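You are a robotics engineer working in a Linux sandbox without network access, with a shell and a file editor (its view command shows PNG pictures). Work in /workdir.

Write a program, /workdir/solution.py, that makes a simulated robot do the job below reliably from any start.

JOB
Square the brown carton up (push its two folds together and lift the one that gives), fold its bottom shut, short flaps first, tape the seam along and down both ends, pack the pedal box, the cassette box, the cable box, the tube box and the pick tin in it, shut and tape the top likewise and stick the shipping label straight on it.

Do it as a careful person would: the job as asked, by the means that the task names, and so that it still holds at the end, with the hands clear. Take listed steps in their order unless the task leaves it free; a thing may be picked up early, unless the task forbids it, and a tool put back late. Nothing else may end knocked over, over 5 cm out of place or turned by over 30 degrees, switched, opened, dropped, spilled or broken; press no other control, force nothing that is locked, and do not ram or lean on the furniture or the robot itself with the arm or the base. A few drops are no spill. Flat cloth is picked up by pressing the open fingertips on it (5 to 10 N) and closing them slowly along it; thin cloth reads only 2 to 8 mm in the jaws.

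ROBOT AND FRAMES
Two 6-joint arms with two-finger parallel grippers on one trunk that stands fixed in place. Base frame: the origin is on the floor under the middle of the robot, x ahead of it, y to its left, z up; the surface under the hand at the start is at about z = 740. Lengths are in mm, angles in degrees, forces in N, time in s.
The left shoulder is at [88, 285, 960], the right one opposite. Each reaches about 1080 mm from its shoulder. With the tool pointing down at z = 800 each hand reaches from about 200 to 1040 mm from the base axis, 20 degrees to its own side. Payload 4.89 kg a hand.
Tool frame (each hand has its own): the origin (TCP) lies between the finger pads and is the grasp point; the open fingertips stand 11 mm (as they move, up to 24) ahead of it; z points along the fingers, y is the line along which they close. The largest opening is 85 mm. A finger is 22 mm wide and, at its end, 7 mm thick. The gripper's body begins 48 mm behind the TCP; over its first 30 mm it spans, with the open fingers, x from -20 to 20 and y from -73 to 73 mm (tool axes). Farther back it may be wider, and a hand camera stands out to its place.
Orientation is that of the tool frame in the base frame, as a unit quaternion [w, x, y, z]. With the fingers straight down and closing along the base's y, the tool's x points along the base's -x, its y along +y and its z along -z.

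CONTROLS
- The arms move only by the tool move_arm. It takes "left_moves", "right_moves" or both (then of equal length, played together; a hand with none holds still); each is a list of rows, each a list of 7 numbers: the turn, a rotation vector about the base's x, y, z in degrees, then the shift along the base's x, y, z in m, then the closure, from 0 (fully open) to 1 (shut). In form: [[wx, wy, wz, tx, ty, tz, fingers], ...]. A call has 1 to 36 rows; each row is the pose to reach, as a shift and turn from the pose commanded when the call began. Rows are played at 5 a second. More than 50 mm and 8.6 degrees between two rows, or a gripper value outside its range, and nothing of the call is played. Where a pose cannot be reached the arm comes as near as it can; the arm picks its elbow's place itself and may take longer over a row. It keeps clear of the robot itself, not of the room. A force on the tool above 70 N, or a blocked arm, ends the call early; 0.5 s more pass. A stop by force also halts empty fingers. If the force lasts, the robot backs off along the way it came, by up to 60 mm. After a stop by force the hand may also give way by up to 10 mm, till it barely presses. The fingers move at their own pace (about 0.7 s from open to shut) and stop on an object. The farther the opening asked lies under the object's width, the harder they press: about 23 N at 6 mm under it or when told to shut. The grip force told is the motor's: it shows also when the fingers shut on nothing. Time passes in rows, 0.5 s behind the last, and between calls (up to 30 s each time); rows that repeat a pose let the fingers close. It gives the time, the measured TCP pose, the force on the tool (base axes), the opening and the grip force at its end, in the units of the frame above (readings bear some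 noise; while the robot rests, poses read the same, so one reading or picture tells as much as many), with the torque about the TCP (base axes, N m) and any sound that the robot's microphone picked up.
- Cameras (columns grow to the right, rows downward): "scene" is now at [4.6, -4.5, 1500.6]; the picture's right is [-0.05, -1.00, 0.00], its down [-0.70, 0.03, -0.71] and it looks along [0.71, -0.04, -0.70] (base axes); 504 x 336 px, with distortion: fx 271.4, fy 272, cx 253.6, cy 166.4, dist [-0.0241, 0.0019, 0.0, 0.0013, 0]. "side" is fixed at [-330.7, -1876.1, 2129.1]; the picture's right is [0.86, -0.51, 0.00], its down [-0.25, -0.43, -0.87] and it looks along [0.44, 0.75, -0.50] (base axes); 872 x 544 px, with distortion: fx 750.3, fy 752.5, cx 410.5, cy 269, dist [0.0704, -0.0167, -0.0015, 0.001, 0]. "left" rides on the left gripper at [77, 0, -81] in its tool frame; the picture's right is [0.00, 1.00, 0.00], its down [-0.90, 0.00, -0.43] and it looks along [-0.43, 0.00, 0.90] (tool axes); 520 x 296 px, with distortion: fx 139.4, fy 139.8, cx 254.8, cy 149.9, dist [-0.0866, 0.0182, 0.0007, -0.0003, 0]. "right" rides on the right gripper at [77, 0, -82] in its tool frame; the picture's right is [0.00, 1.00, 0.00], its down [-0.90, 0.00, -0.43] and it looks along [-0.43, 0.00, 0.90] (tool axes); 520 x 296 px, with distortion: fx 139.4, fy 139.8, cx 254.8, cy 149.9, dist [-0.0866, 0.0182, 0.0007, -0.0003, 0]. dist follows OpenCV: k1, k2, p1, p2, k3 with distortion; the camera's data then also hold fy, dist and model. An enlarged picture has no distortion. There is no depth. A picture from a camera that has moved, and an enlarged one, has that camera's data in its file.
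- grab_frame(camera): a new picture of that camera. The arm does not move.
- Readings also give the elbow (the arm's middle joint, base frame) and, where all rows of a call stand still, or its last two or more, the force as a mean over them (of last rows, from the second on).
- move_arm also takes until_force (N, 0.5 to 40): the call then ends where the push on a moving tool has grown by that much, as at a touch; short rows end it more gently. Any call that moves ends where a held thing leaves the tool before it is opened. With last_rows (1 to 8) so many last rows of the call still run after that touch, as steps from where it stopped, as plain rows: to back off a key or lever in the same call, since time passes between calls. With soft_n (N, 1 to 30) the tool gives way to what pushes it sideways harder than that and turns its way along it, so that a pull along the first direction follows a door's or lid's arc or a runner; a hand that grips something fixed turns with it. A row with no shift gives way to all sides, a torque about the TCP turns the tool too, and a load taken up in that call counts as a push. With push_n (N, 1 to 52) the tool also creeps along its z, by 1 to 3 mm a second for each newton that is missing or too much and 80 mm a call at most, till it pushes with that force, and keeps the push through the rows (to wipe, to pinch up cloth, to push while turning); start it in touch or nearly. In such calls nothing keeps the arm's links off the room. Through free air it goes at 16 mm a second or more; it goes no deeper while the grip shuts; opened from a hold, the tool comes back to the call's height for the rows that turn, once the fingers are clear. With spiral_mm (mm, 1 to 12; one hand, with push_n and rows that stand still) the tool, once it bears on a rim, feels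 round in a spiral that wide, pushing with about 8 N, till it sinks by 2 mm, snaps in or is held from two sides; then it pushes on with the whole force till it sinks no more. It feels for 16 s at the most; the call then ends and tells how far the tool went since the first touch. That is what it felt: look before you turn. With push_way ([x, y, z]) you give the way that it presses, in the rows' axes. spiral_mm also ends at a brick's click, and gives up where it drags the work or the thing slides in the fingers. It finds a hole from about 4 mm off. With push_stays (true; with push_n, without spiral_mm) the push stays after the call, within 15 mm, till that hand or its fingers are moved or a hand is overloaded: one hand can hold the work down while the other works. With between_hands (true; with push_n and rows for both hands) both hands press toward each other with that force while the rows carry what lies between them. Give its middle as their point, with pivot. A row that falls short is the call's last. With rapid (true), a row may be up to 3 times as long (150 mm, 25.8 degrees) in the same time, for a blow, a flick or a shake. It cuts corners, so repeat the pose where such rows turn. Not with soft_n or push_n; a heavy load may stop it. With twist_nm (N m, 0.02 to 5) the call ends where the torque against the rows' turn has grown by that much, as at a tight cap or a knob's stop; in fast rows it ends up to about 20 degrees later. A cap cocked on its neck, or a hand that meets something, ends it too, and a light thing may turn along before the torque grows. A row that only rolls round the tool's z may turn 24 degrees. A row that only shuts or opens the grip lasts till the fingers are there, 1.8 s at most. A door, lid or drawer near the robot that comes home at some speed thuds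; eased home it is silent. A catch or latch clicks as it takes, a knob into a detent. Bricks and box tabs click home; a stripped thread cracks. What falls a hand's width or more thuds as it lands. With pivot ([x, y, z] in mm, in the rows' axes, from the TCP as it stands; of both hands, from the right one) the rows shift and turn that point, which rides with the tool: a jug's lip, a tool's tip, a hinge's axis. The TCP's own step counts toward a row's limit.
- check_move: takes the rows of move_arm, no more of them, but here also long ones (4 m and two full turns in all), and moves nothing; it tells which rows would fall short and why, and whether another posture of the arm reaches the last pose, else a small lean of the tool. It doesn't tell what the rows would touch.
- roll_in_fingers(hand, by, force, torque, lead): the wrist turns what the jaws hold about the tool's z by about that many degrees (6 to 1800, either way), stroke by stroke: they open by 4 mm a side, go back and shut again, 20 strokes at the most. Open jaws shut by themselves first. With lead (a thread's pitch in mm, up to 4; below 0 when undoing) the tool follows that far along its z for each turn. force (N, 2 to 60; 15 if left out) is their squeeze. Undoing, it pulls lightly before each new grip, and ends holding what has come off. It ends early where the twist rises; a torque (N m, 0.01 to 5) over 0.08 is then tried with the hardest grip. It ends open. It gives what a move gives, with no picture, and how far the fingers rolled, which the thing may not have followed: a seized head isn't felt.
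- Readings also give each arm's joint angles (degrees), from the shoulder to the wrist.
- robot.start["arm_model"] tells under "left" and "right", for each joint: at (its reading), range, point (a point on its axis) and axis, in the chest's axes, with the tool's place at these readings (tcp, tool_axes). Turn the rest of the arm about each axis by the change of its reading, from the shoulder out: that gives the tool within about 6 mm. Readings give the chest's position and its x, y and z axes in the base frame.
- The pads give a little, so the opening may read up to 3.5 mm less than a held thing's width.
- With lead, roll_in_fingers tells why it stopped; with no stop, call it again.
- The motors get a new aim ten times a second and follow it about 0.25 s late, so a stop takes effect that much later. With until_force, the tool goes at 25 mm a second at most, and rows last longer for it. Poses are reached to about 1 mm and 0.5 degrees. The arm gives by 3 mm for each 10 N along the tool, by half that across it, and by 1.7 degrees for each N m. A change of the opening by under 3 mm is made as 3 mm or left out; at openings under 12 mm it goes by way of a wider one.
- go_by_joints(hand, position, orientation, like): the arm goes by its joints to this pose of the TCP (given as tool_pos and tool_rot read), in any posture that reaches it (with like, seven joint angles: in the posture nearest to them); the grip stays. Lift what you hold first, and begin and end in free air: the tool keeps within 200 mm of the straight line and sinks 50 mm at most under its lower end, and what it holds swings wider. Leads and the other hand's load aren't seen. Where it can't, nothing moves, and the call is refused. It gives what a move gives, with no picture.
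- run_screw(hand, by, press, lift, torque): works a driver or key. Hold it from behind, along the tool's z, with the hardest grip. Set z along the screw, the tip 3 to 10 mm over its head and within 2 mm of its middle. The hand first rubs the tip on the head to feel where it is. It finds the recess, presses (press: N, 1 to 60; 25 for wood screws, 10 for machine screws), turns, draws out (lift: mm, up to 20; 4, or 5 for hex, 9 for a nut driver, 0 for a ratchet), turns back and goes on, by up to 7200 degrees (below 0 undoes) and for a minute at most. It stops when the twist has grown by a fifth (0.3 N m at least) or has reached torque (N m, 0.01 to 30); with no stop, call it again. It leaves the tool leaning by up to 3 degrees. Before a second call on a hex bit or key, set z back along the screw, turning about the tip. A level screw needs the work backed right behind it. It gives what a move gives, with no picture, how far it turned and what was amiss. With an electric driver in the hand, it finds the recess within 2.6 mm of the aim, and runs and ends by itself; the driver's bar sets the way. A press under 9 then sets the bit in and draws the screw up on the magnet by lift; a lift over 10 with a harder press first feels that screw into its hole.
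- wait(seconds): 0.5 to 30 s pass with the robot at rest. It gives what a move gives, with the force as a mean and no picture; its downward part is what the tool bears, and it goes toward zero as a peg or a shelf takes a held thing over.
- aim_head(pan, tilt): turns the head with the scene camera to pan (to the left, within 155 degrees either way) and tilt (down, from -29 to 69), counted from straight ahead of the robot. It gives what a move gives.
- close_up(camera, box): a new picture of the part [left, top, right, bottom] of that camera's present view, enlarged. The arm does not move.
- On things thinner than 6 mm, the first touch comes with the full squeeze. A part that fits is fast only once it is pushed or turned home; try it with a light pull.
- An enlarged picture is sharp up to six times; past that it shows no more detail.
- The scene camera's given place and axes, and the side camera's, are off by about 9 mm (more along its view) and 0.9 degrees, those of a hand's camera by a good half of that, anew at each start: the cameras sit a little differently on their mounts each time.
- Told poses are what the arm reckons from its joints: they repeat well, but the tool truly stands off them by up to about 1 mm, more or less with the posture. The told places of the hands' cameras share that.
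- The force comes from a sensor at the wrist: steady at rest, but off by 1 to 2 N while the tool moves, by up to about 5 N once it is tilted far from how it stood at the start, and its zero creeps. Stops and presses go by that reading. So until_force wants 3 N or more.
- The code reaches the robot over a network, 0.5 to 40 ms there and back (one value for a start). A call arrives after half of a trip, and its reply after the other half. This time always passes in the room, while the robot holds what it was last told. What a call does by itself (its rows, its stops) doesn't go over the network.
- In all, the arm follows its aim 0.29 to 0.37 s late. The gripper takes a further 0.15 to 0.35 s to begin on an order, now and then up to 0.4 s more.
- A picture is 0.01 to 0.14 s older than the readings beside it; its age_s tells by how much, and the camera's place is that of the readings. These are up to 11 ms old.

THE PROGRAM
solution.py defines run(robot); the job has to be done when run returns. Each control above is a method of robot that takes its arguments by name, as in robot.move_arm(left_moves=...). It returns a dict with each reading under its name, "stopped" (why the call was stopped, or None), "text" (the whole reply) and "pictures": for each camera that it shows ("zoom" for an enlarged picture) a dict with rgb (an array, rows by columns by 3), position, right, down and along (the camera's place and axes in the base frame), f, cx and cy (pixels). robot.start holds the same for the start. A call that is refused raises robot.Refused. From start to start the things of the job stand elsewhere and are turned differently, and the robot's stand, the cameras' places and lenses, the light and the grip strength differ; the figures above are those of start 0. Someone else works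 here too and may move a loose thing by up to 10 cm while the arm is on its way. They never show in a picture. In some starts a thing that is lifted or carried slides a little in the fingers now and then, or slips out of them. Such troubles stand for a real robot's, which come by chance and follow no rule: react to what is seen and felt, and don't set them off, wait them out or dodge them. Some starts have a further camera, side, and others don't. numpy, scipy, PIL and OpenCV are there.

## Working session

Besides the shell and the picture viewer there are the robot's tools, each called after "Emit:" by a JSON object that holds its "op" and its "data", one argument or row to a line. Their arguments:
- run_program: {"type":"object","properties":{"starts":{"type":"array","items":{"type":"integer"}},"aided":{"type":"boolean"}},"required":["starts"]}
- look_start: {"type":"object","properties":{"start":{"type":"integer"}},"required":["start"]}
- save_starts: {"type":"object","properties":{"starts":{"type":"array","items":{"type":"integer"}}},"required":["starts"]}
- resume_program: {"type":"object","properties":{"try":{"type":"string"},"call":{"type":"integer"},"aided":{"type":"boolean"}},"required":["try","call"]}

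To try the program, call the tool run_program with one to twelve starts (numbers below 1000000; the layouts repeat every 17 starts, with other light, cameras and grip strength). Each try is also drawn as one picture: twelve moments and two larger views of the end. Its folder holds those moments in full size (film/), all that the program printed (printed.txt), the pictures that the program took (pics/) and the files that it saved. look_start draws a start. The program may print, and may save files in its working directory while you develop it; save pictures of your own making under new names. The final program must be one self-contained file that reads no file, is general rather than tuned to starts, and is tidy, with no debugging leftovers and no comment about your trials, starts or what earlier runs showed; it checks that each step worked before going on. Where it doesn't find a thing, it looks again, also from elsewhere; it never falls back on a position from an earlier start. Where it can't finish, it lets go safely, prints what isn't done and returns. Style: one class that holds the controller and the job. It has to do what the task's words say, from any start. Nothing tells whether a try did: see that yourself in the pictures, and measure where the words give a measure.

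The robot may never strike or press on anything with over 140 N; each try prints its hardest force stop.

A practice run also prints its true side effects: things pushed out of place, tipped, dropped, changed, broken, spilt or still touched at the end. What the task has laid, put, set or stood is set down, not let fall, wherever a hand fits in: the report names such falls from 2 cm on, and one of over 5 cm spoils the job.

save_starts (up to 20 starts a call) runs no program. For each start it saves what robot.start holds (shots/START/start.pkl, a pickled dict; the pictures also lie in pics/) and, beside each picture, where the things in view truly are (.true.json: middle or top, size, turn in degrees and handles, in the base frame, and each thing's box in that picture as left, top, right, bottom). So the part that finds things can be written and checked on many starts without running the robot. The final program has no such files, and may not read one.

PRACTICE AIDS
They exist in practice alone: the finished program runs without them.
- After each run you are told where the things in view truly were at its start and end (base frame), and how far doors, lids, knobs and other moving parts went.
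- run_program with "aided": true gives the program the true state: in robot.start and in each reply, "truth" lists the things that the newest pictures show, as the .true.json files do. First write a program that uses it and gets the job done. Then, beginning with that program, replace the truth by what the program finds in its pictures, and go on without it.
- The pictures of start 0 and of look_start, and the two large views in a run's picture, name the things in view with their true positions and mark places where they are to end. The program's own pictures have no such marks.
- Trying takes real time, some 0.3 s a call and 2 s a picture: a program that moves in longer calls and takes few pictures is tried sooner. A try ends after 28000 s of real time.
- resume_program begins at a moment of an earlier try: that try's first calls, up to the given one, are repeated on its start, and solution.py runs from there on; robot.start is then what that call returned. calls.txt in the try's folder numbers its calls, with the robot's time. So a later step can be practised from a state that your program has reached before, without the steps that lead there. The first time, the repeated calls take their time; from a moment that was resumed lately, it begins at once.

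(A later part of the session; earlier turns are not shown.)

```bash
cd /workdir && ls && wc -l src/*
```

```text
__pycache__
dev.py
grip.pkl
kin.py
lib.py
packer.py
pics
runs
shots
solution.py
src
stages.py
start0
tmp
tools
  787 src/1_head.py
  317 src/2_robot.py
  659 src/3_job.py
 1763 total
```

```bash
cd /workdir && cat src/1_head.py
```

```text
"""Erect, tape, pack and label a carton with two arms.

Lengths are in mm, angles in degrees and forces in N. Heights count from the table top. The carton's
own frame has its origin on the table under its middle, x across the carton (away from the robot)
and y along its seam.
"""
import re
from collections import namedtuple
from contextlib import suppress
from functools import cache
from itertools import combinations, permutations, product

import cv2
import numpy as np
from scipy.ndimage import distance_transform_edt, map_coordinates
from scipy.optimize import least_squares
from scipy.spatial.transform import Rotation

X, Y, Z = np.eye(3)
LEFT, RIGHT, SCENE = "left", "right", "scene"
FLAT, CARTON, GUN, LABEL = "flat carton", "carton", "tape gun", "label"
SIDE = {LEFT: 1, RIGHT: -1}
SHOULDER = {LEFT: np.array([60.0, 420.0, 0.0]), RIGHT: np.array([60.0, -420.0, 0.0])}
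WRIST_BACK, WRIST_ASIDE = 242.0, 134.0  # the wrist, from the TCP and from the arm's plane
OPEN, SHUT = 85.0, 0.0
TRAVEL = 300.0  # the height at which the hands pass over everything
MIDDLE = np.array([730.0, 0.0, 0.0])  # of the part of the table that the arms reach

TRAY_FLOOR, LABEL_LEVEL, LABEL_SIZE = 4.0, 75.0, (160.0, 70.0, 0.0)

HALF_LENGTH, HALF_WIDTH, CARD, FLAP = 114.0, 78.0, 4.0, 75.0
FLAT_HALF_LENGTH, FLAT_HALF_WIDTH, SLOT_PLACE = 184.0, 126.0, 36.0
LYING, BOTTOM_UP, UPRIGHT = 78.0, 126.0, 52.5  # heights of the walls' middle
HINGE, LID = 47.0, 53.0  # the short flaps' hinges and the shut top, over the walls' middle
INNER_FLOOR, HEADROOM = 6.0, 96.0  # of the upright carton
SPLAY = 38.0  # how far its near long flap stays bent outward
WORK_YAW = 50.0  # the carton's heading at which both arms reach all of its faces

# The tape gun's frame: origin in the handle, x toward the nose, z up as it lies on the table.
GUN_LEVEL = 29.0
GUN_HUB, GUN_ROLLER = np.array([123.0, 27.0, 28.0]), np.array([233.0, -33.0, 0.0])

# Ranges of hue, each with its least saturation, once the wood is balanced to WOOD.
WOOD = np.array([182.0, 145.0, 103.0])
COLOURS = {"purple": [(245, 310, 0.2)], "teal": [(150, 205, 0.2)], "red": [(335, 369, 0.42)],
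           "orange": [(9, 21, 0.5), (21, 31, 0.68)], "yellow": [(38, 44, 0.55), (44, 66, 0.3)]}
# The same for faces that are lit or glare: a range of hue and the least chroma.
LIT_COLOURS = {"purple": (240, 310, 30), "teal": (150, 205, 30), "red": (335, 369, 40), "orange": (9, 26.5, 70),
               "yellow": (44, 66, 50)}

Item = namedtuple("Item", "name colour size depth")  # depth: how far the fingers reach down its sides
ITEMS = [Item("pedal box", "purple", (110, 55, 40), 26), Item("cassette box", "teal", (112, 36, 72), 25),
         Item("cable box", "orange", (90, 50, 30), 18), Item("tube box", "red", (85, 36, 36), 14),
         Item("pick tin", "yellow", (57, 40, 22), 15)]

Pose = namedtuple("Pose", "p R opening", defaults=(None, None, None))  # None: stays as it is
Place = namedtuple("Place", "p yaw")
Box = namedtuple("Box", "p R size")
Grasp = namedtuple("Grasp", "pose size depth shift")  # size along the hand's axes; the tips' depth and shift along x
Found = namedtuple("Found", "place fit")
Sight = namedtuple("Sight", "spot span least_fit hand first")  # how to look for a thing, and at which y first
Load = namedtuple("Load", "name rest")  # a thing in the fingers, and the hand's pose that sets it back
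Hold = namedtuple("Hold", "x y yaw level pitch gap")  # the carton between the two hands
View = namedtuple("View", "rgb origin axes f centre")


# ---------------------------------------------------------------------------------------- geometry

def vec(*values):
    return np.array(values, float)


def sin(angle):
    return np.sin(np.radians(angle))


def cos(angle):
    return np.cos(np.radians(angle))


def wrap(angle, period=360):
    return (angle + period / 2) % period - period / 2


def rot(axis, angle):
    return Rotation.from_rotvec(axis * np.radians(angle)).as_matrix()


def rotvec(R):
    return np.degrees(Rotation.from_matrix(R).as_rotvec())


def turned(vector):
    return Rotation.from_rotvec(np.radians(vector)).as_matrix()


def down(yaw=0.0):
    """Fingers straight down; at yaw 0 they close along y and the camera is on the robot's side."""
    return rot(Z, yaw) @ np.diag([-1.0, 1.0, -1.0])


def at(place, points):
    """Points of a thing's own frame in the base frame."""
    return place.p + np.asarray(points, float) @ rot(Z, place.yaw).T


def shifted(pose, shift):
    return pose._replace(p=pose.p + shift)


def placed(frame, pose):
    """A pose given in a thing's own frame, in the base frame."""
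    if frame is None:
        return pose
    return Pose(None if pose.p is None else at(frame, pose.p),
                None if pose.R is None else rot(Z, frame.yaw) @ pose.R, pose.opening)


def completed(pose, before):
    return Pose(*(old if new is None else new for new, old in zip(pose, before)))


def distance(a, b):
    return np.linalg.norm(a.p - b.p)


def angle_between(a, b):
    return np.linalg.norm(rotvec(b.R @ a.R.T))


def between(a, b, share):
    return Pose(a.p + (b.p - a.p) * share, turned(rotvec(b.R @ a.R.T) * share) @ a.R,
                a.opening + (b.opening - a.opening) * share)


def same_place(a, b):
    return distance(a, b) < 7 and abs(wrap(a.yaw - b.yaw, 180)) < 4


def reachable(hand, point, height, R=np.eye(3)):
    """A point at this height over another, drawn toward the shoulder as far as a hand turned so needs it."""
    away = (point - R[:, 2] * WRIST_BACK - SHOULDER[hand]) * vec(1, 1, 0)
    return vec(*point[:2], height) - away * max(0.0, 1 - (980 - 0.6 * height) / np.linalg.norm(away))


def search_areas(first):
    """Points all over the table, beginning at some y."""
    offsets = [vec(x, y, 0) for x in (0, -120, 120) for y in range(-500, 501, 250)]
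    return [MIDDLE + offset for offset in sorted(offsets, key=lambda offset: np.linalg.norm(offset - Y * first))]


def tip_reach(opening):
    """How far the fingertips stand ahead of the TCP."""
    return np.sqrt(57.5 ** 2 - (opening / 2 - 5.7) ** 2) - 33


def tips_at(point, R, opening=0.0, offset=(0.0, 0.0)):
    """The pose with the middle of the fingertips, or a spot beside it, at a point."""
    return Pose(point - R @ vec(*offset, tip_reach(opening)), R, opening)


def touching(point, normal, R, opening=0.0):
    """The pose whose foremost fingertip corner lies in the plane through the point."""
    foremost = 11 * abs(normal @ R[:, 0]) + (opening / 2 + 7) * abs(normal @ R[:, 1])
    return tips_at(point - normal * foremost, R, opening)


def block(size, middle=(0, 0, 0)):
    return np.array(list(product((-0.5, 0.5), repeat=3))) * size + middle


def line(start, end, spacing=4.0):
    start, end = vec(*start), vec(*end)
    return np.linspace(start, end, max(2, int(np.linalg.norm(end - start) / spacing)))


def outline(half_x, half_y, spacing):
    corners = [(half_x, half_y, 0), (-half_x, half_y, 0), (-half_x, -half_y, 0), (half_x, -half_y, 0)]
    return np.vstack([line(corners[i - 1], corners[i], spacing) for i in range(4)])


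def ring(radius):
    return np.array([(radius * cos(angle), radius * sin(angle), 0) for angle in range(0, 360, 6)])


def climb(score, start, steps, halvings=4):
    """The nearest peak of a score, by a pattern search."""
    best, steps = vec(*start), vec(*steps)
    top = score(best)
    for _ in range(halvings + 1):
        for _ in range(30):
            trials = [best + sign * step for step in np.diag(steps) for sign in (1, -1)]
            scores = [score(trial) for trial in trials]
            if max(scores) <= top:
                break
            best, top = trials[int(np.argmax(scores))], max(scores)
        steps = steps / 2
    return best, top


# ------------------------------------------------------------------ poses in the carton's own frame

def on_fold(hand, y, z, lean=15.0):
    """Shut fingers that lean outward, with their inner edge at a fold of the flat carton."""
    return tips_at(vec(0, SIDE[hand] * y, z), rot(X, -SIDE[hand] * lean) @ down(), SHUT, (0, -7 * SIDE[hand]))


def on_end_wall(hand, level, pitch, gap):
    """Open fingertips on an end wall; at pitch 0 the hand comes from above, at -90 from the robot."""
    R = rot(Y, pitch) @ rot(X, -30 * SIDE[hand]) @ down(-90 * SIDE[hand])
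    return tips_at(vec(0, SIDE[hand] * gap, level), R, OPEN, (-11, 0))


def holding(hand, hold):
    """A hand's pose in a hold on the carton, in the base frame."""
    return placed(Place(vec(hold.x, hold.y, 0), hold.yaw), on_end_wall(hand, hold.level, hold.pitch, hold.gap))


def on_flap(hinge, outward, angle, radius):
    """A point on the outer face of a flap that is folded in by an angle, and the way into that face."""
    inward = -outward * cos(angle) - Z * sin(angle)
    return hinge + (Z * cos(angle) - outward * sin(angle)) * radius - inward * CARD, inward


def rolling_on_flap(hinge, outward, angle, radius, R, opening, depth):
    """Fingertips that roll on a flap from one corner to the other as it folds, and so do not drag the carton."""
    point, inward = on_flap(hinge, outward, angle, radius)
    along = Z * cos(angle) - outward * sin(angle)
    roll = 11 * np.sign(R[:, 2] @ along) * (1 - abs(R[:, 2] @ inward))
    return touching(point - along * roll + inward * depth, inward, R, opening)


def on_seam(top, height, opening=40):
    """Two fingertips, one on each long flap."""
    return tips_at(vec(0, 40, top + height), rot(X, -25) @ down(-90), opening, (11, 0))


def beside_seam(top, height):
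    """Spread fingers on the far long flap, clear of the tape gun's way."""
    return touching(vec(52, 45, top + height), -Z, rot(Z, 20) @ rot(Y, 55) @ down(), 65)


def gun_grip(slide=(0, 0, 0, 0)):
    """The hand on the tape gun's handle, in the gun's frame; pitched so that the handle bears on the palm.

    The gun may have slid between the pads, by a shift of its hub and a pitch about it.
    """
    x, _, z, pitch = slide
    return Pose(GUN_HUB + rot(Y, -pitch) @ (vec(45 - x, 0, 2 - z) - GUN_HUB), rot(Y, -48 - pitch) @ down(180))


def wrist_slack(gun):
    """How far the gun points to the right of the arm that takes it; near zero the wrist is at its stop."""
    grip = placed(gun, gun_grip())
    x, y, _ = grip.p - grip.R[:, 2] * WRIST_BACK - SHOULDER[RIGHT]
    return wrap(np.degrees(np.arctan2(y, x) - np.arcsin(WRIST_ASIDE / np.hypot(x, y))) - gun.yaw)


def within_wrist_range(gun):
    """The gun's place, turned about its head as far as the wrist needs it."""
    places = (Place(at(gun, X * 180) - rot(Z, gun.yaw - turn) @ X * 180, gun.yaw - turn) for turn in range(180))
    return next(place for place in places if wrist_slack(place) > 14)


def with_roller_at(grip, y, z, lean):
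    """The hand that has the gun's roller over the seam, its handle leaning the way that the tape runs."""
    axes = rot(X, -lean) @ np.column_stack([-Z, -Y, -X])
    return Pose(vec(0, y, z) + axes @ (grip.p - GUN_ROLLER), axes @ grip.R)


def pinching(heading, pitch):
    """Fingers that point along a heading, pitched down, and close on a level sheet."""
    return rot(Z, heading) @ rot(Y, pitch) @ np.column_stack([Y, Z, X])


# -------------------------------------------------------- items in and around the upright carton

def corners(box):
    return box.p + block(box.size) @ box.R.T


def gap_to(box, points):
    """How far points are outside a box; below zero inside it."""
    beyond = np.abs((points - box.p) @ box.R) - vec(*box.size) / 2
    return np.linalg.norm(beyond.clip(0), axis=-1) + beyond.max(-1).clip(None, 0)


def is_packed(box):
    return np.all(np.abs(corners(box)) < (HALF_WIDTH + 2, HALF_LENGTH + 2, HEADROOM + 5))


def carton_walls():
    """The walls with their flaps."""
    hinge, length, level = UPRIGHT + HINGE + CARD, 2 * HALF_LENGTH, np.eye(3)
    wall, top, splayed = HALF_WIDTH - CARD / 2, hinge + FLAP, rot(Y, -SPLAY)
    return [*(Box(vec(0, (HALF_LENGTH - CARD / 2) * side, top / 2), level, (2 * wall, CARD, top)) for side in (1, -1)),
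            Box(vec(wall, 0, top / 2), level, (CARD, length, top)),
            Box(vec(-wall, 0, hinge / 2), level, (CARD, length, hinge)),
            Box(vec(-wall, 0, hinge) + splayed @ Z * FLAP / 2, splayed, (CARD, length, FLAP))]


@cache
def hand_outline(opening):
    """Points on the fingers, the knuckles, the body and the camera, in the tool's frame."""
    half, tip = opening / 2, tip_reach(opening)
    side = [(half, 0), (half, tip - 1), (half + 7, tip - 1), (half + 13, -22), (0.8 * half + 34, -27), (67, -80)]
    back = [(96, -105), (87, -84), (65, -95), (20, -48), (-20, -48), (-53, -84), (-53, -121)]
    strokes = [[(x, y * sign, z) for y, z in side] for x in (-11, 11) for sign in (1, -1)]
    strokes += [[(x, y, z) for x, z in back] for y in (-20, 20)]
    return np.vstack([line(start, end) for stroke in strokes for start, end in zip(stroke, stroke[1:])])


def hand_gap(pose, obstacles):
    points = pose.p + hand_outline(pose.opening) @ pose.R.T
    return min(points[:, 2].min(), *(gap_to(box, points).min() for box in obstacles))


def best_grasp(box, others, headings):
    """The grasp from above on a box, however it lies, that leaves the hand most room; headings are the wrist's range."""
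    up, options = np.argmax(np.abs(box.R[2])), []
    obstacles = [box, *others, *carton_walls()]
    for (along, across), sign in product(permutations({0, 1, 2} - {up}), (1, -1)):
        y, z = box.R[:, across] * sign, -box.R[:, up] * np.sign(box.R[2, up])
        axes, size = np.column_stack([np.cross(y, z), y, z]), vec(*box.size)[[along, across, up]]
        if size[1] > OPEN - 10 or wrap(np.degrees(np.arctan2(-y[0], y[1])) - np.mean(headings)) ** 2 > np.ptp(headings) ** 2 / 4:
            continue
        for pitch, lean, shift, depth, play in product((0, -15, 15, -30, 30), (0, -8, 8, -16, 16, -24, 24),
                                                       (0, -15, 15), (14, min(22, size[2] - 6)), (10, 18)):
            R = axes @ rot(Y, pitch) @ rot(X, lean)
            tips = box.p + axes @ vec(shift, depth * sin(-lean) / 2, depth - size[2] / 2)
            pose = tips_at(tips, R, min(OPEN, size[1] + play))
            slant = np.degrees(np.arccos(min(1.0, -R[2, 2])))
            cost = (cramped(hand_gap(pose, obstacles), 7) + cramped(30, slant) + (size[1] - size[0]).clip(0) - depth / 8
                    + np.sum((vec(pitch, lean, shift) / (12, 10, 12)) ** 2))
            options.append((cost, Grasp(pose, size, depth, shift)))
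    return min(options, key=lambda option: option[0])[1]


def best_slot(grasp, packed):
    """Where a held item stands lowest and firmly with room for the hand: the item's box and the hand's pose.

    Near an end wall the hand leans away from it, and the item comes down on its inner edge.
    """
    (length, width, height), obstacles, options = grasp.size, packed + carton_walls(), []
    cells = grid(HALF_WIDTH, HALF_LENGTH, 3).reshape(-1, 3)
    columns = cells + Z * np.arange(0, 120, 2.0)[:, None, None]
< truncated lines 347-509 >
... project(view, points)
    hull = hull[cv2.convexHull(hull.astype(np.float32), returnPoints=False)[:, 0]]
    normals = (np.roll(hull, -1, 0) - hull) @ [[0, -1], [1, 0]]
    normals /= np.linalg.norm(normals, axis=1, keepdims=True)
    scale = np.linalg.norm(points.mean(0) - view.origin) / view.f
    return scale * np.max(pixels @ normals.T - np.sum(hull * normals, 1), 1)


def fit_box(rims, size, near):
    """The box whose outline or top passes through the rim points of each view, and the share that it meets.

    Points that lie inside count little, as glare or another thing may hide the box there.
    """
    def misses(box):
        whole = corners(box)
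        top, gaps = whole[np.argsort(whole[:, 2])[4:]], []
        for view, rim in rims:
            outer, inner = (beyond_outline(view, part, rim) - 0.5 for part in (whole, top))
            gaps.append(np.maximum(outer, -np.abs(inner)))
        return np.concatenate(gaps)

    def box_of(state, sides):
        tilt = turned(vec(*state[4:], 0)) if len(state) > 4 else np.eye(3)
        return Box(state[:3], tilt @ rot(Z, state[3]), sides)

    def residuals(state, sides, give):
        gaps = misses(box_of(state, sides))
        return np.where(gaps > 0, gaps, give * np.arctan(gaps / give))

    def refined(state, sides):
        for give in (10, 1.5):
            result = least_squares(residuals, state, args=(sides, give), method="lm", x_scale=3, max_nfev=150)
            state = result.x
        return np.mean(result.fun ** 2), state, sides

    faces = {size[first:] + size[:first] for first in range(3)}
    level = [refined(vec(*near, yaw), sides) for sides, yaw in product(faces, (0, 45, 90, 135))]
    tilted = [refined(vec(*state, 0, 0), sides) for _, state, sides in sorted(level, key=lambda fit: fit[0])[:6]]
    box = box_of(*min(level + tilted, key=lambda fit: fit[0] if len(fit[1]) == 4 else 1.3 * fit[0] + 1.0)[1:])
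    return Found(box, np.mean(np.abs(misses(box)) < 2.5))


def rim_of(mask):
    """Evenly spaced pixels round the convex hull of a mask."""
    hull = cv2.convexHull(np.argwhere(mask)[:, ::-1].astype(np.int32))[:, 0]
    return np.vstack([line(start, end, 1) for start, end in zip(hull, np.roll(hull, 1, 0))])[::8]


def spot_in_space(views, item):
    """An item that may lie any way and on anything, by its colour in two or more views from above."""
    patches = [[(middle_of(view, patch, 40), patch) for patch in blobs(lit(view.rgb, item.colour), 4)]
               for view in views]
    found, tried = [], []
    for middle, _ in (patch for seen in patches for patch in seen[:2]):
        masks = [np.any([patch for other, patch in seen if np.linalg.norm(other - middle) < 80], 0) for seen in patches]
        rims = [(view, rim_of(mask)) for view, mask in zip(views, masks) if np.sum(mask) > 400]
        if len(rims) >= 2 and all(np.linalg.norm(other - middle) > 50 for other in tried):
            tried.append(middle)
            found.append(fit_box(rims, item.size, middle))
    return max(found, key=lambda one: one.fit, default=None)


def spot_gun(view, last):
    """The tape gun on the table, by its red hub and handle; where it was last, a hand may hide part of it."""
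    patches, starts = blobs(coloured(view.rgb, "red"), 6), [last] if last else []
    for hub, handle in permutations(patches, 2):
        grip = middle_of(view, handle, GUN_LEVEL)
        x, y, _ = middle_of(view, hub, GUN_LEVEL + GUN_HUB[2]) - grip
        if abs(np.hypot(x, y) - np.hypot(*GUN_HUB[:2])) < 30:
            starts.append(Place(grip, np.degrees(np.arctan2(y, x) - np.arctan2(GUN_HUB[1], GUN_HUB[0]))))
    _, saturation, value = hsv(view.rgb)
    hidden = (value < 60) | (saturation < 0.26) | coloured(view.rgb, "teal")
    solids, found = [GUN_HUB + ring(35), block((133, 19, 28), (8, -1, 0))], []
    for start in starts:
        shape = silhouette(view, [at(start, solid) for solid in solids])
        mask = np.any([patch for patch in patches if np.any(patch & shape)], 0)
        if np.sum(mask) > 0.25 * shape.sum():
            found.append(fit_solids(view, mask, hidden, solids, [start]))
    return max(found, key=lambda one: one.fit, default=None)


def hub_offset(view, hand):
    """How far the held gun's hub is shifted and pitched from its due place, by the dark groove round it."""
    dark, grip = grooves(view.rgb[..., 0]).clip(0, 0.4), gun_grip()

    def along_groove(image, offset):
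        points = GUN_HUB + offset[:3] + ring(35) @ rot(Y, offset[3]).T
        return sample(view, image, hand.p + (points - grip.p) @ grip.R @ hand.R.T)

    soft, sharp = blur(dark, 2.5), blur(dark, 0.8)
    starts = sorted((vec(x, 0, z, 0) for x, z in product(range(-30, 31, 3), range(-45, 25, 3))),
                    key=lambda offset: -along_groove(soft, offset).mean())
    offset, _ = max((climb(lambda trial: along_groove(sharp, trial).mean(), start, (2, 2, 2, 2))
                     for start in starts[:8]), key=lambda result: result[1])
    return offset * (np.mean(along_groove(sharp, offset) > 0.08) > 0.85)


def spot_flat_carton(view, around):
    """The flat carton, by its outline: card is paler in colour than the wood around it.

    Its y points to the side of the two slots in its upper layer, and its bottom flaps to its -x.
    """
    level, spacing = 11.0, 4.0
    red, green, blue = np.moveaxis(np.log(blur(view.rgb, 1.0) + 4), -1, 0)
    pallor = 2 * (green - red) + blue - green
    brown = morph(coloured(view.rgb, "wood"), cv2.MORPH_OPEN, 5)
    weight = brown.astype(np.float32)
    pallor = np.where(brown, pallor - blur(pallor * weight, 30) / (blur(weight, 30) + 1e-3), 0).clip(-0.1, 0.1)
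    rim = outline(FLAT_HALF_WIDTH, FLAT_HALF_LENGTH, spacing)
    outward = np.sign(rim) * (np.abs(rim) >= (FLAT_HALF_WIDTH, FLAT_HALF_LENGTH, 1))

    points = vec(*around[:2], level) + grid(460, 460, spacing)
    plan, best = blur(sample(view, pallor, points), 1.2), (-np.inf, None)
    for yaw in range(0, 180, 3):
        kernel = np.zeros((125, 125), np.float32)
        for sign in (1, -1):
            cells = np.round((rim - outward * 9 * sign) @ rot(Z, yaw).T / spacing).astype(int) + 62
            np.add.at(kernel, (cells[:, 0], cells[:, 1]), sign)
        response = cv2.filter2D(plan, -1, kernel, borderType=cv2.BORDER_CONSTANT)[60:-60, 60:-60]
        if response.max() > best[0]:
            best = response.max(), (*points[60:-60, 60:-60].reshape(-1, 3)[response.argmax()][:2], yaw)
    pallor[~brown] = -0.1

    def contrast(state, width):
        place = Place(vec(*state[:2], level), state[2])
        return np.mean([sample(view, pallor, at(place, rim - outward * gap))
                        - sample(view, pallor, at(place, rim + outward * gap)) for gap in range(1, width, 2)], 0)

    state, _ = climb(lambda trial: contrast(trial, 6).sum(), best[1], (3, 3, 1.5))
    steps = contrast(state, 12) > 0.03
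    fit = min(steps[(outward @ side) > 0].mean() for side in (X, Y, -X, -Y))

    dark = grooves(view.rgb.mean(2))
    slots = np.vstack([grid(30, 8, 1) + vec(x, SLOT_PLACE, 0) for x in (-88, 88)])
    depths = [sample(view, dark, at(Place(vec(*state[:2], level), state[2] + flip), slots)).max(1).mean()
              for flip in (0, 180)]
    place = Place(vec(*state[:2], 0), wrap(state[2] + 180 * np.argmax(depths)))
    return Found(place, fit if max(depths) > 1.5 * min(depths) else 0.0)


def facing_edges(view, place, size):
    """Short runs of four points along those edges of a box that the camera can see."""
    eye, half, runs = (view.origin - place.p) @ rot(Z, place.yaw), vec(*size) / 2, []
    for a, b in combinations(block(size), 2):
        if np.count_nonzero(a != b) == 1 and np.any((a == b) & (eye * np.sign(a) > half)):
            runs.append(np.linspace(a, b, 4 * max(1, int(np.linalg.norm(b - a) / 18)) + 2)[1:-1].reshape(-1, 4, 3))
    return np.vstack(runs)


def spot_box(view, near, size, reach, swing):
    """A box within some reach and swing of a place, by the edges that it shows."""
    red, green, blue = np.moveaxis(np.log(view.rgb + 8), -1, 0)
    look, runs = np.dstack([green, 2 * (red - green), blue - green]), facing_edges(view, near, size)

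    def edge_meter(sigma):
        smooth = blur(look, sigma) * sigma / 8
        slopes = [cv2.Sobel(smooth, -1, *order) for order in ((1, 0), (0, 1))]

        def meter(states):
            turns = Rotation.from_rotvec(np.radians(states[:, 2:]) * Z).as_matrix()
            middles = np.column_stack([states[:, :2], np.full(len(states), near.p[2])])
            points = runs.reshape(-1, 3) @ turns.transpose(0, 2, 1) + middles[:, None]
            pixels = project(view, points).reshape(len(states), -1, 4, 2)
            along = pixels[:, :, -1] - pixels[:, :, 0]
            along /= np.linalg.norm(along, axis=-1, keepdims=True)
            dx, dy = (sample(view, slope, points).reshape(len(states), -1, 4, 3) for slope in slopes)
            across = dx.mean(2) * along[..., 1:] - dy.mean(2) * along[..., :1]
            return np.linalg.norm(across, axis=-1) / (np.sqrt((dx ** 2 + dy ** 2).sum(-1)).mean(-1) + 0.03)

        return meter

    shifts, swings = np.arange(-reach, reach + 1, 6.0), np.arange(-swing, swing + 1, 3.0)
    states = np.array(list(product(shifts, shifts, swings))) + (*near.p[:2], near.yaw)
    rough, fine = edge_meter(3.0), edge_meter(1.0)
    scores = np.concatenate([rough(part).mean(1) for part in np.array_split(states, len(states) // 2000 + 1)])
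    state, _ = max((climb(lambda trial: fine(trial[None]).mean(), start, (2, 2, 1))
                    for start in states[np.argsort(-scores)[:5]]), key=lambda result: result[1])
    return Found(Place(vec(*state[:2], near.p[2]), state[2]), np.mean(fine(state[None]) > 0.3))


def match_patch(anchor, view, patch, half_size):
    """Where another view shows a level patch of the anchor view, or None."""
    spacing, search = 0.7, 45

    def detail(source, margin):
        plan = sample(source, source.rgb.mean(2), at(patch, grid(*(vec(*half_size) + margin), spacing)))
        return blur(plan, 1.0) - blur(plan, 7.0)

    plan, pattern = detail(view, search), detail(anchor, 0)
    energy, strength = cv2.matchTemplate(plan ** 2, np.ones_like(pattern), cv2.TM_CCORR), np.sum(pattern ** 2)
    response = cv2.matchTemplate(plan, pattern, cv2.TM_CCORR) / np.sqrt((energy + 0.02 * strength) * strength)
    _, peak, _, (column, row) = cv2.minMaxLoc(response)
    if peak < 0.5 or not (0 < row < response.shape[0] - 1 and 0 < column < response.shape[1] - 1):
        return None
    fine = [(before - after) / (2 * (before + after - 2 * peak))
            for before, _, after in (response[row - 1:row + 2, column], response[row, column - 1:column + 2])]
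    shift = (vec(row, column) + fine - (vec(*response.shape) - 1) / 2) * spacing
    return at(patch, (*shift, 0))


def tape_cover(view, carton, start, end):
    """The share of a line on the carton that looks unlike the bare card to either side of it."""
    look, way = np.log(blur(view.rgb, 1.5) + 4), line(start, end)
    tape, card = (np.mean([sample(view, look, at(carton, way + X * x)) for x in offsets], 0)
                  for offsets in ((-10, 10), (-48, 48)))
    return np.mean(np.linalg.norm(tape - card, axis=1) > 0.07)


def mount_errors(marks, anchors, views):
    """The cameras' shifts and turns that bring their views of the marks together, or None."""
    errors = {camera: np.zeros(6) for camera in (SCENE, LEFT, RIGHT)}
    trust = np.outer((1, 1.6, 1.6), (0.06, 0.06, 0.025, 0.6, 0.6, 0.6)).ravel()

    def misfits(values):
        trial = dict(zip(errors, values.reshape(3, 6)))
        gaps = [on_level(remounted(anchors[hand], trial[SCENE]), anchor_pixel, level)
                - on_level(remounted(view, trial[hand]), pixel, level)
                for hand, anchor_pixel, view, pixel, level in matches]
        return np.concatenate([gap[:2] for gap in gaps] + [values * trust])

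    for loss in ("soft_l1", "cauchy", "cauchy"):
        matches = []
        for hand in SIDE:
            anchor = remounted(anchors[hand], errors[SCENE])
            for (patch, half_size), view in product(marks[hand], views[hand]):
                pixel, level = project(anchors[hand], patch.p), patch.p[2]
                mounted = remounted(view, errors[hand])
                point = match_patch(anchor, mounted, patch._replace(p=on_level(anchor, pixel, level)), half_size)
                if point is not None:
                    matches.append((hand, pixel, view, project(mounted, point), level))
        solution = least_squares(misfits, np.concatenate(list(errors.values())), loss=loss)
        errors = dict(zip(errors, solution.x.reshape(3, 6)))
    close = np.linalg.norm(solution.fun[:-18].reshape(-1, 2), axis=1) < 0.8
    agreeing = [match[0] for match, good in zip(matches, close) if good]
    return errors if agreeing.count(LEFT) >= 5 and agreeing.count(RIGHT) >= 3 else None


def room_around(view, mask, discs):
    """A function that gives how far points on the table are from a mask and from some discs."""
    spacing, points = 5.0, MIDDLE + grid(400, 500, 5.0)
    taken = sample(view, morph(mask, cv2.MORPH_OPEN, 3).astype(np.float32), points) > 0.5
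    for middle, radius in discs:
        taken |= np.linalg.norm((points - middle)[..., :2], axis=-1) < radius
    room = spacing * (distance_transform_edt(~taken) - distance_transform_edt(taken))
    return lambda spots: map_coordinates(room, (np.atleast_2d(spots) - points[0, 0]).T[:2] / spacing,
                                         order=1, mode="nearest")


def front_edge(view):
    """Where the bright table top ends toward the robot."""
    points = vec(560, 0, 0) + grid(190, 250, 2.0)
    profile = np.median(sample(view, view.rgb.mean(2), points), 1)
    steps = np.correlate(profile, np.repeat((-1, 1), 10), "valid")
    return points[np.argmax(steps) + 10, 0, 0]


def cramped(room, needed):
    return np.mean(np.maximum(needed - room, 0) ** 2)


def sliding_route(start, goal, crowding):
    """Places, at most 10 degrees apart, by which the flat carton gets to the goal with most room."""
    routes, shortest = [], wrap(goal.yaw - start.yaw)
    for turn in (shortest, shortest - 360 * np.sign(shortest)):
        count = int(max(abs(turn) / 10, distance(start, goal) / 40)) + 1
        route, total = [start], 0.0
        for index in range(1, count):
            yaw = start.yaw + turn * index / count
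            straight = route[-1].p + (goal.p - route[-1].p) / (count + 1 - index)

            def cost(state):
                middle = vec(*state, 0)
                return crowding(Place(middle, yaw)) + np.sum(((middle - straight) / 12) ** 2)

            state, score = climb(lambda trial: -cost(trial), straight[:2], (16, 16), 2)
            route.append(Place(vec(*state, 0), yaw))
            total += 10 - score
        routes.append((total, route[1:] + [Place(goal.p, start.yaw + turn)]))
    return min(routes, key=lambda option: option[0])[1]
```

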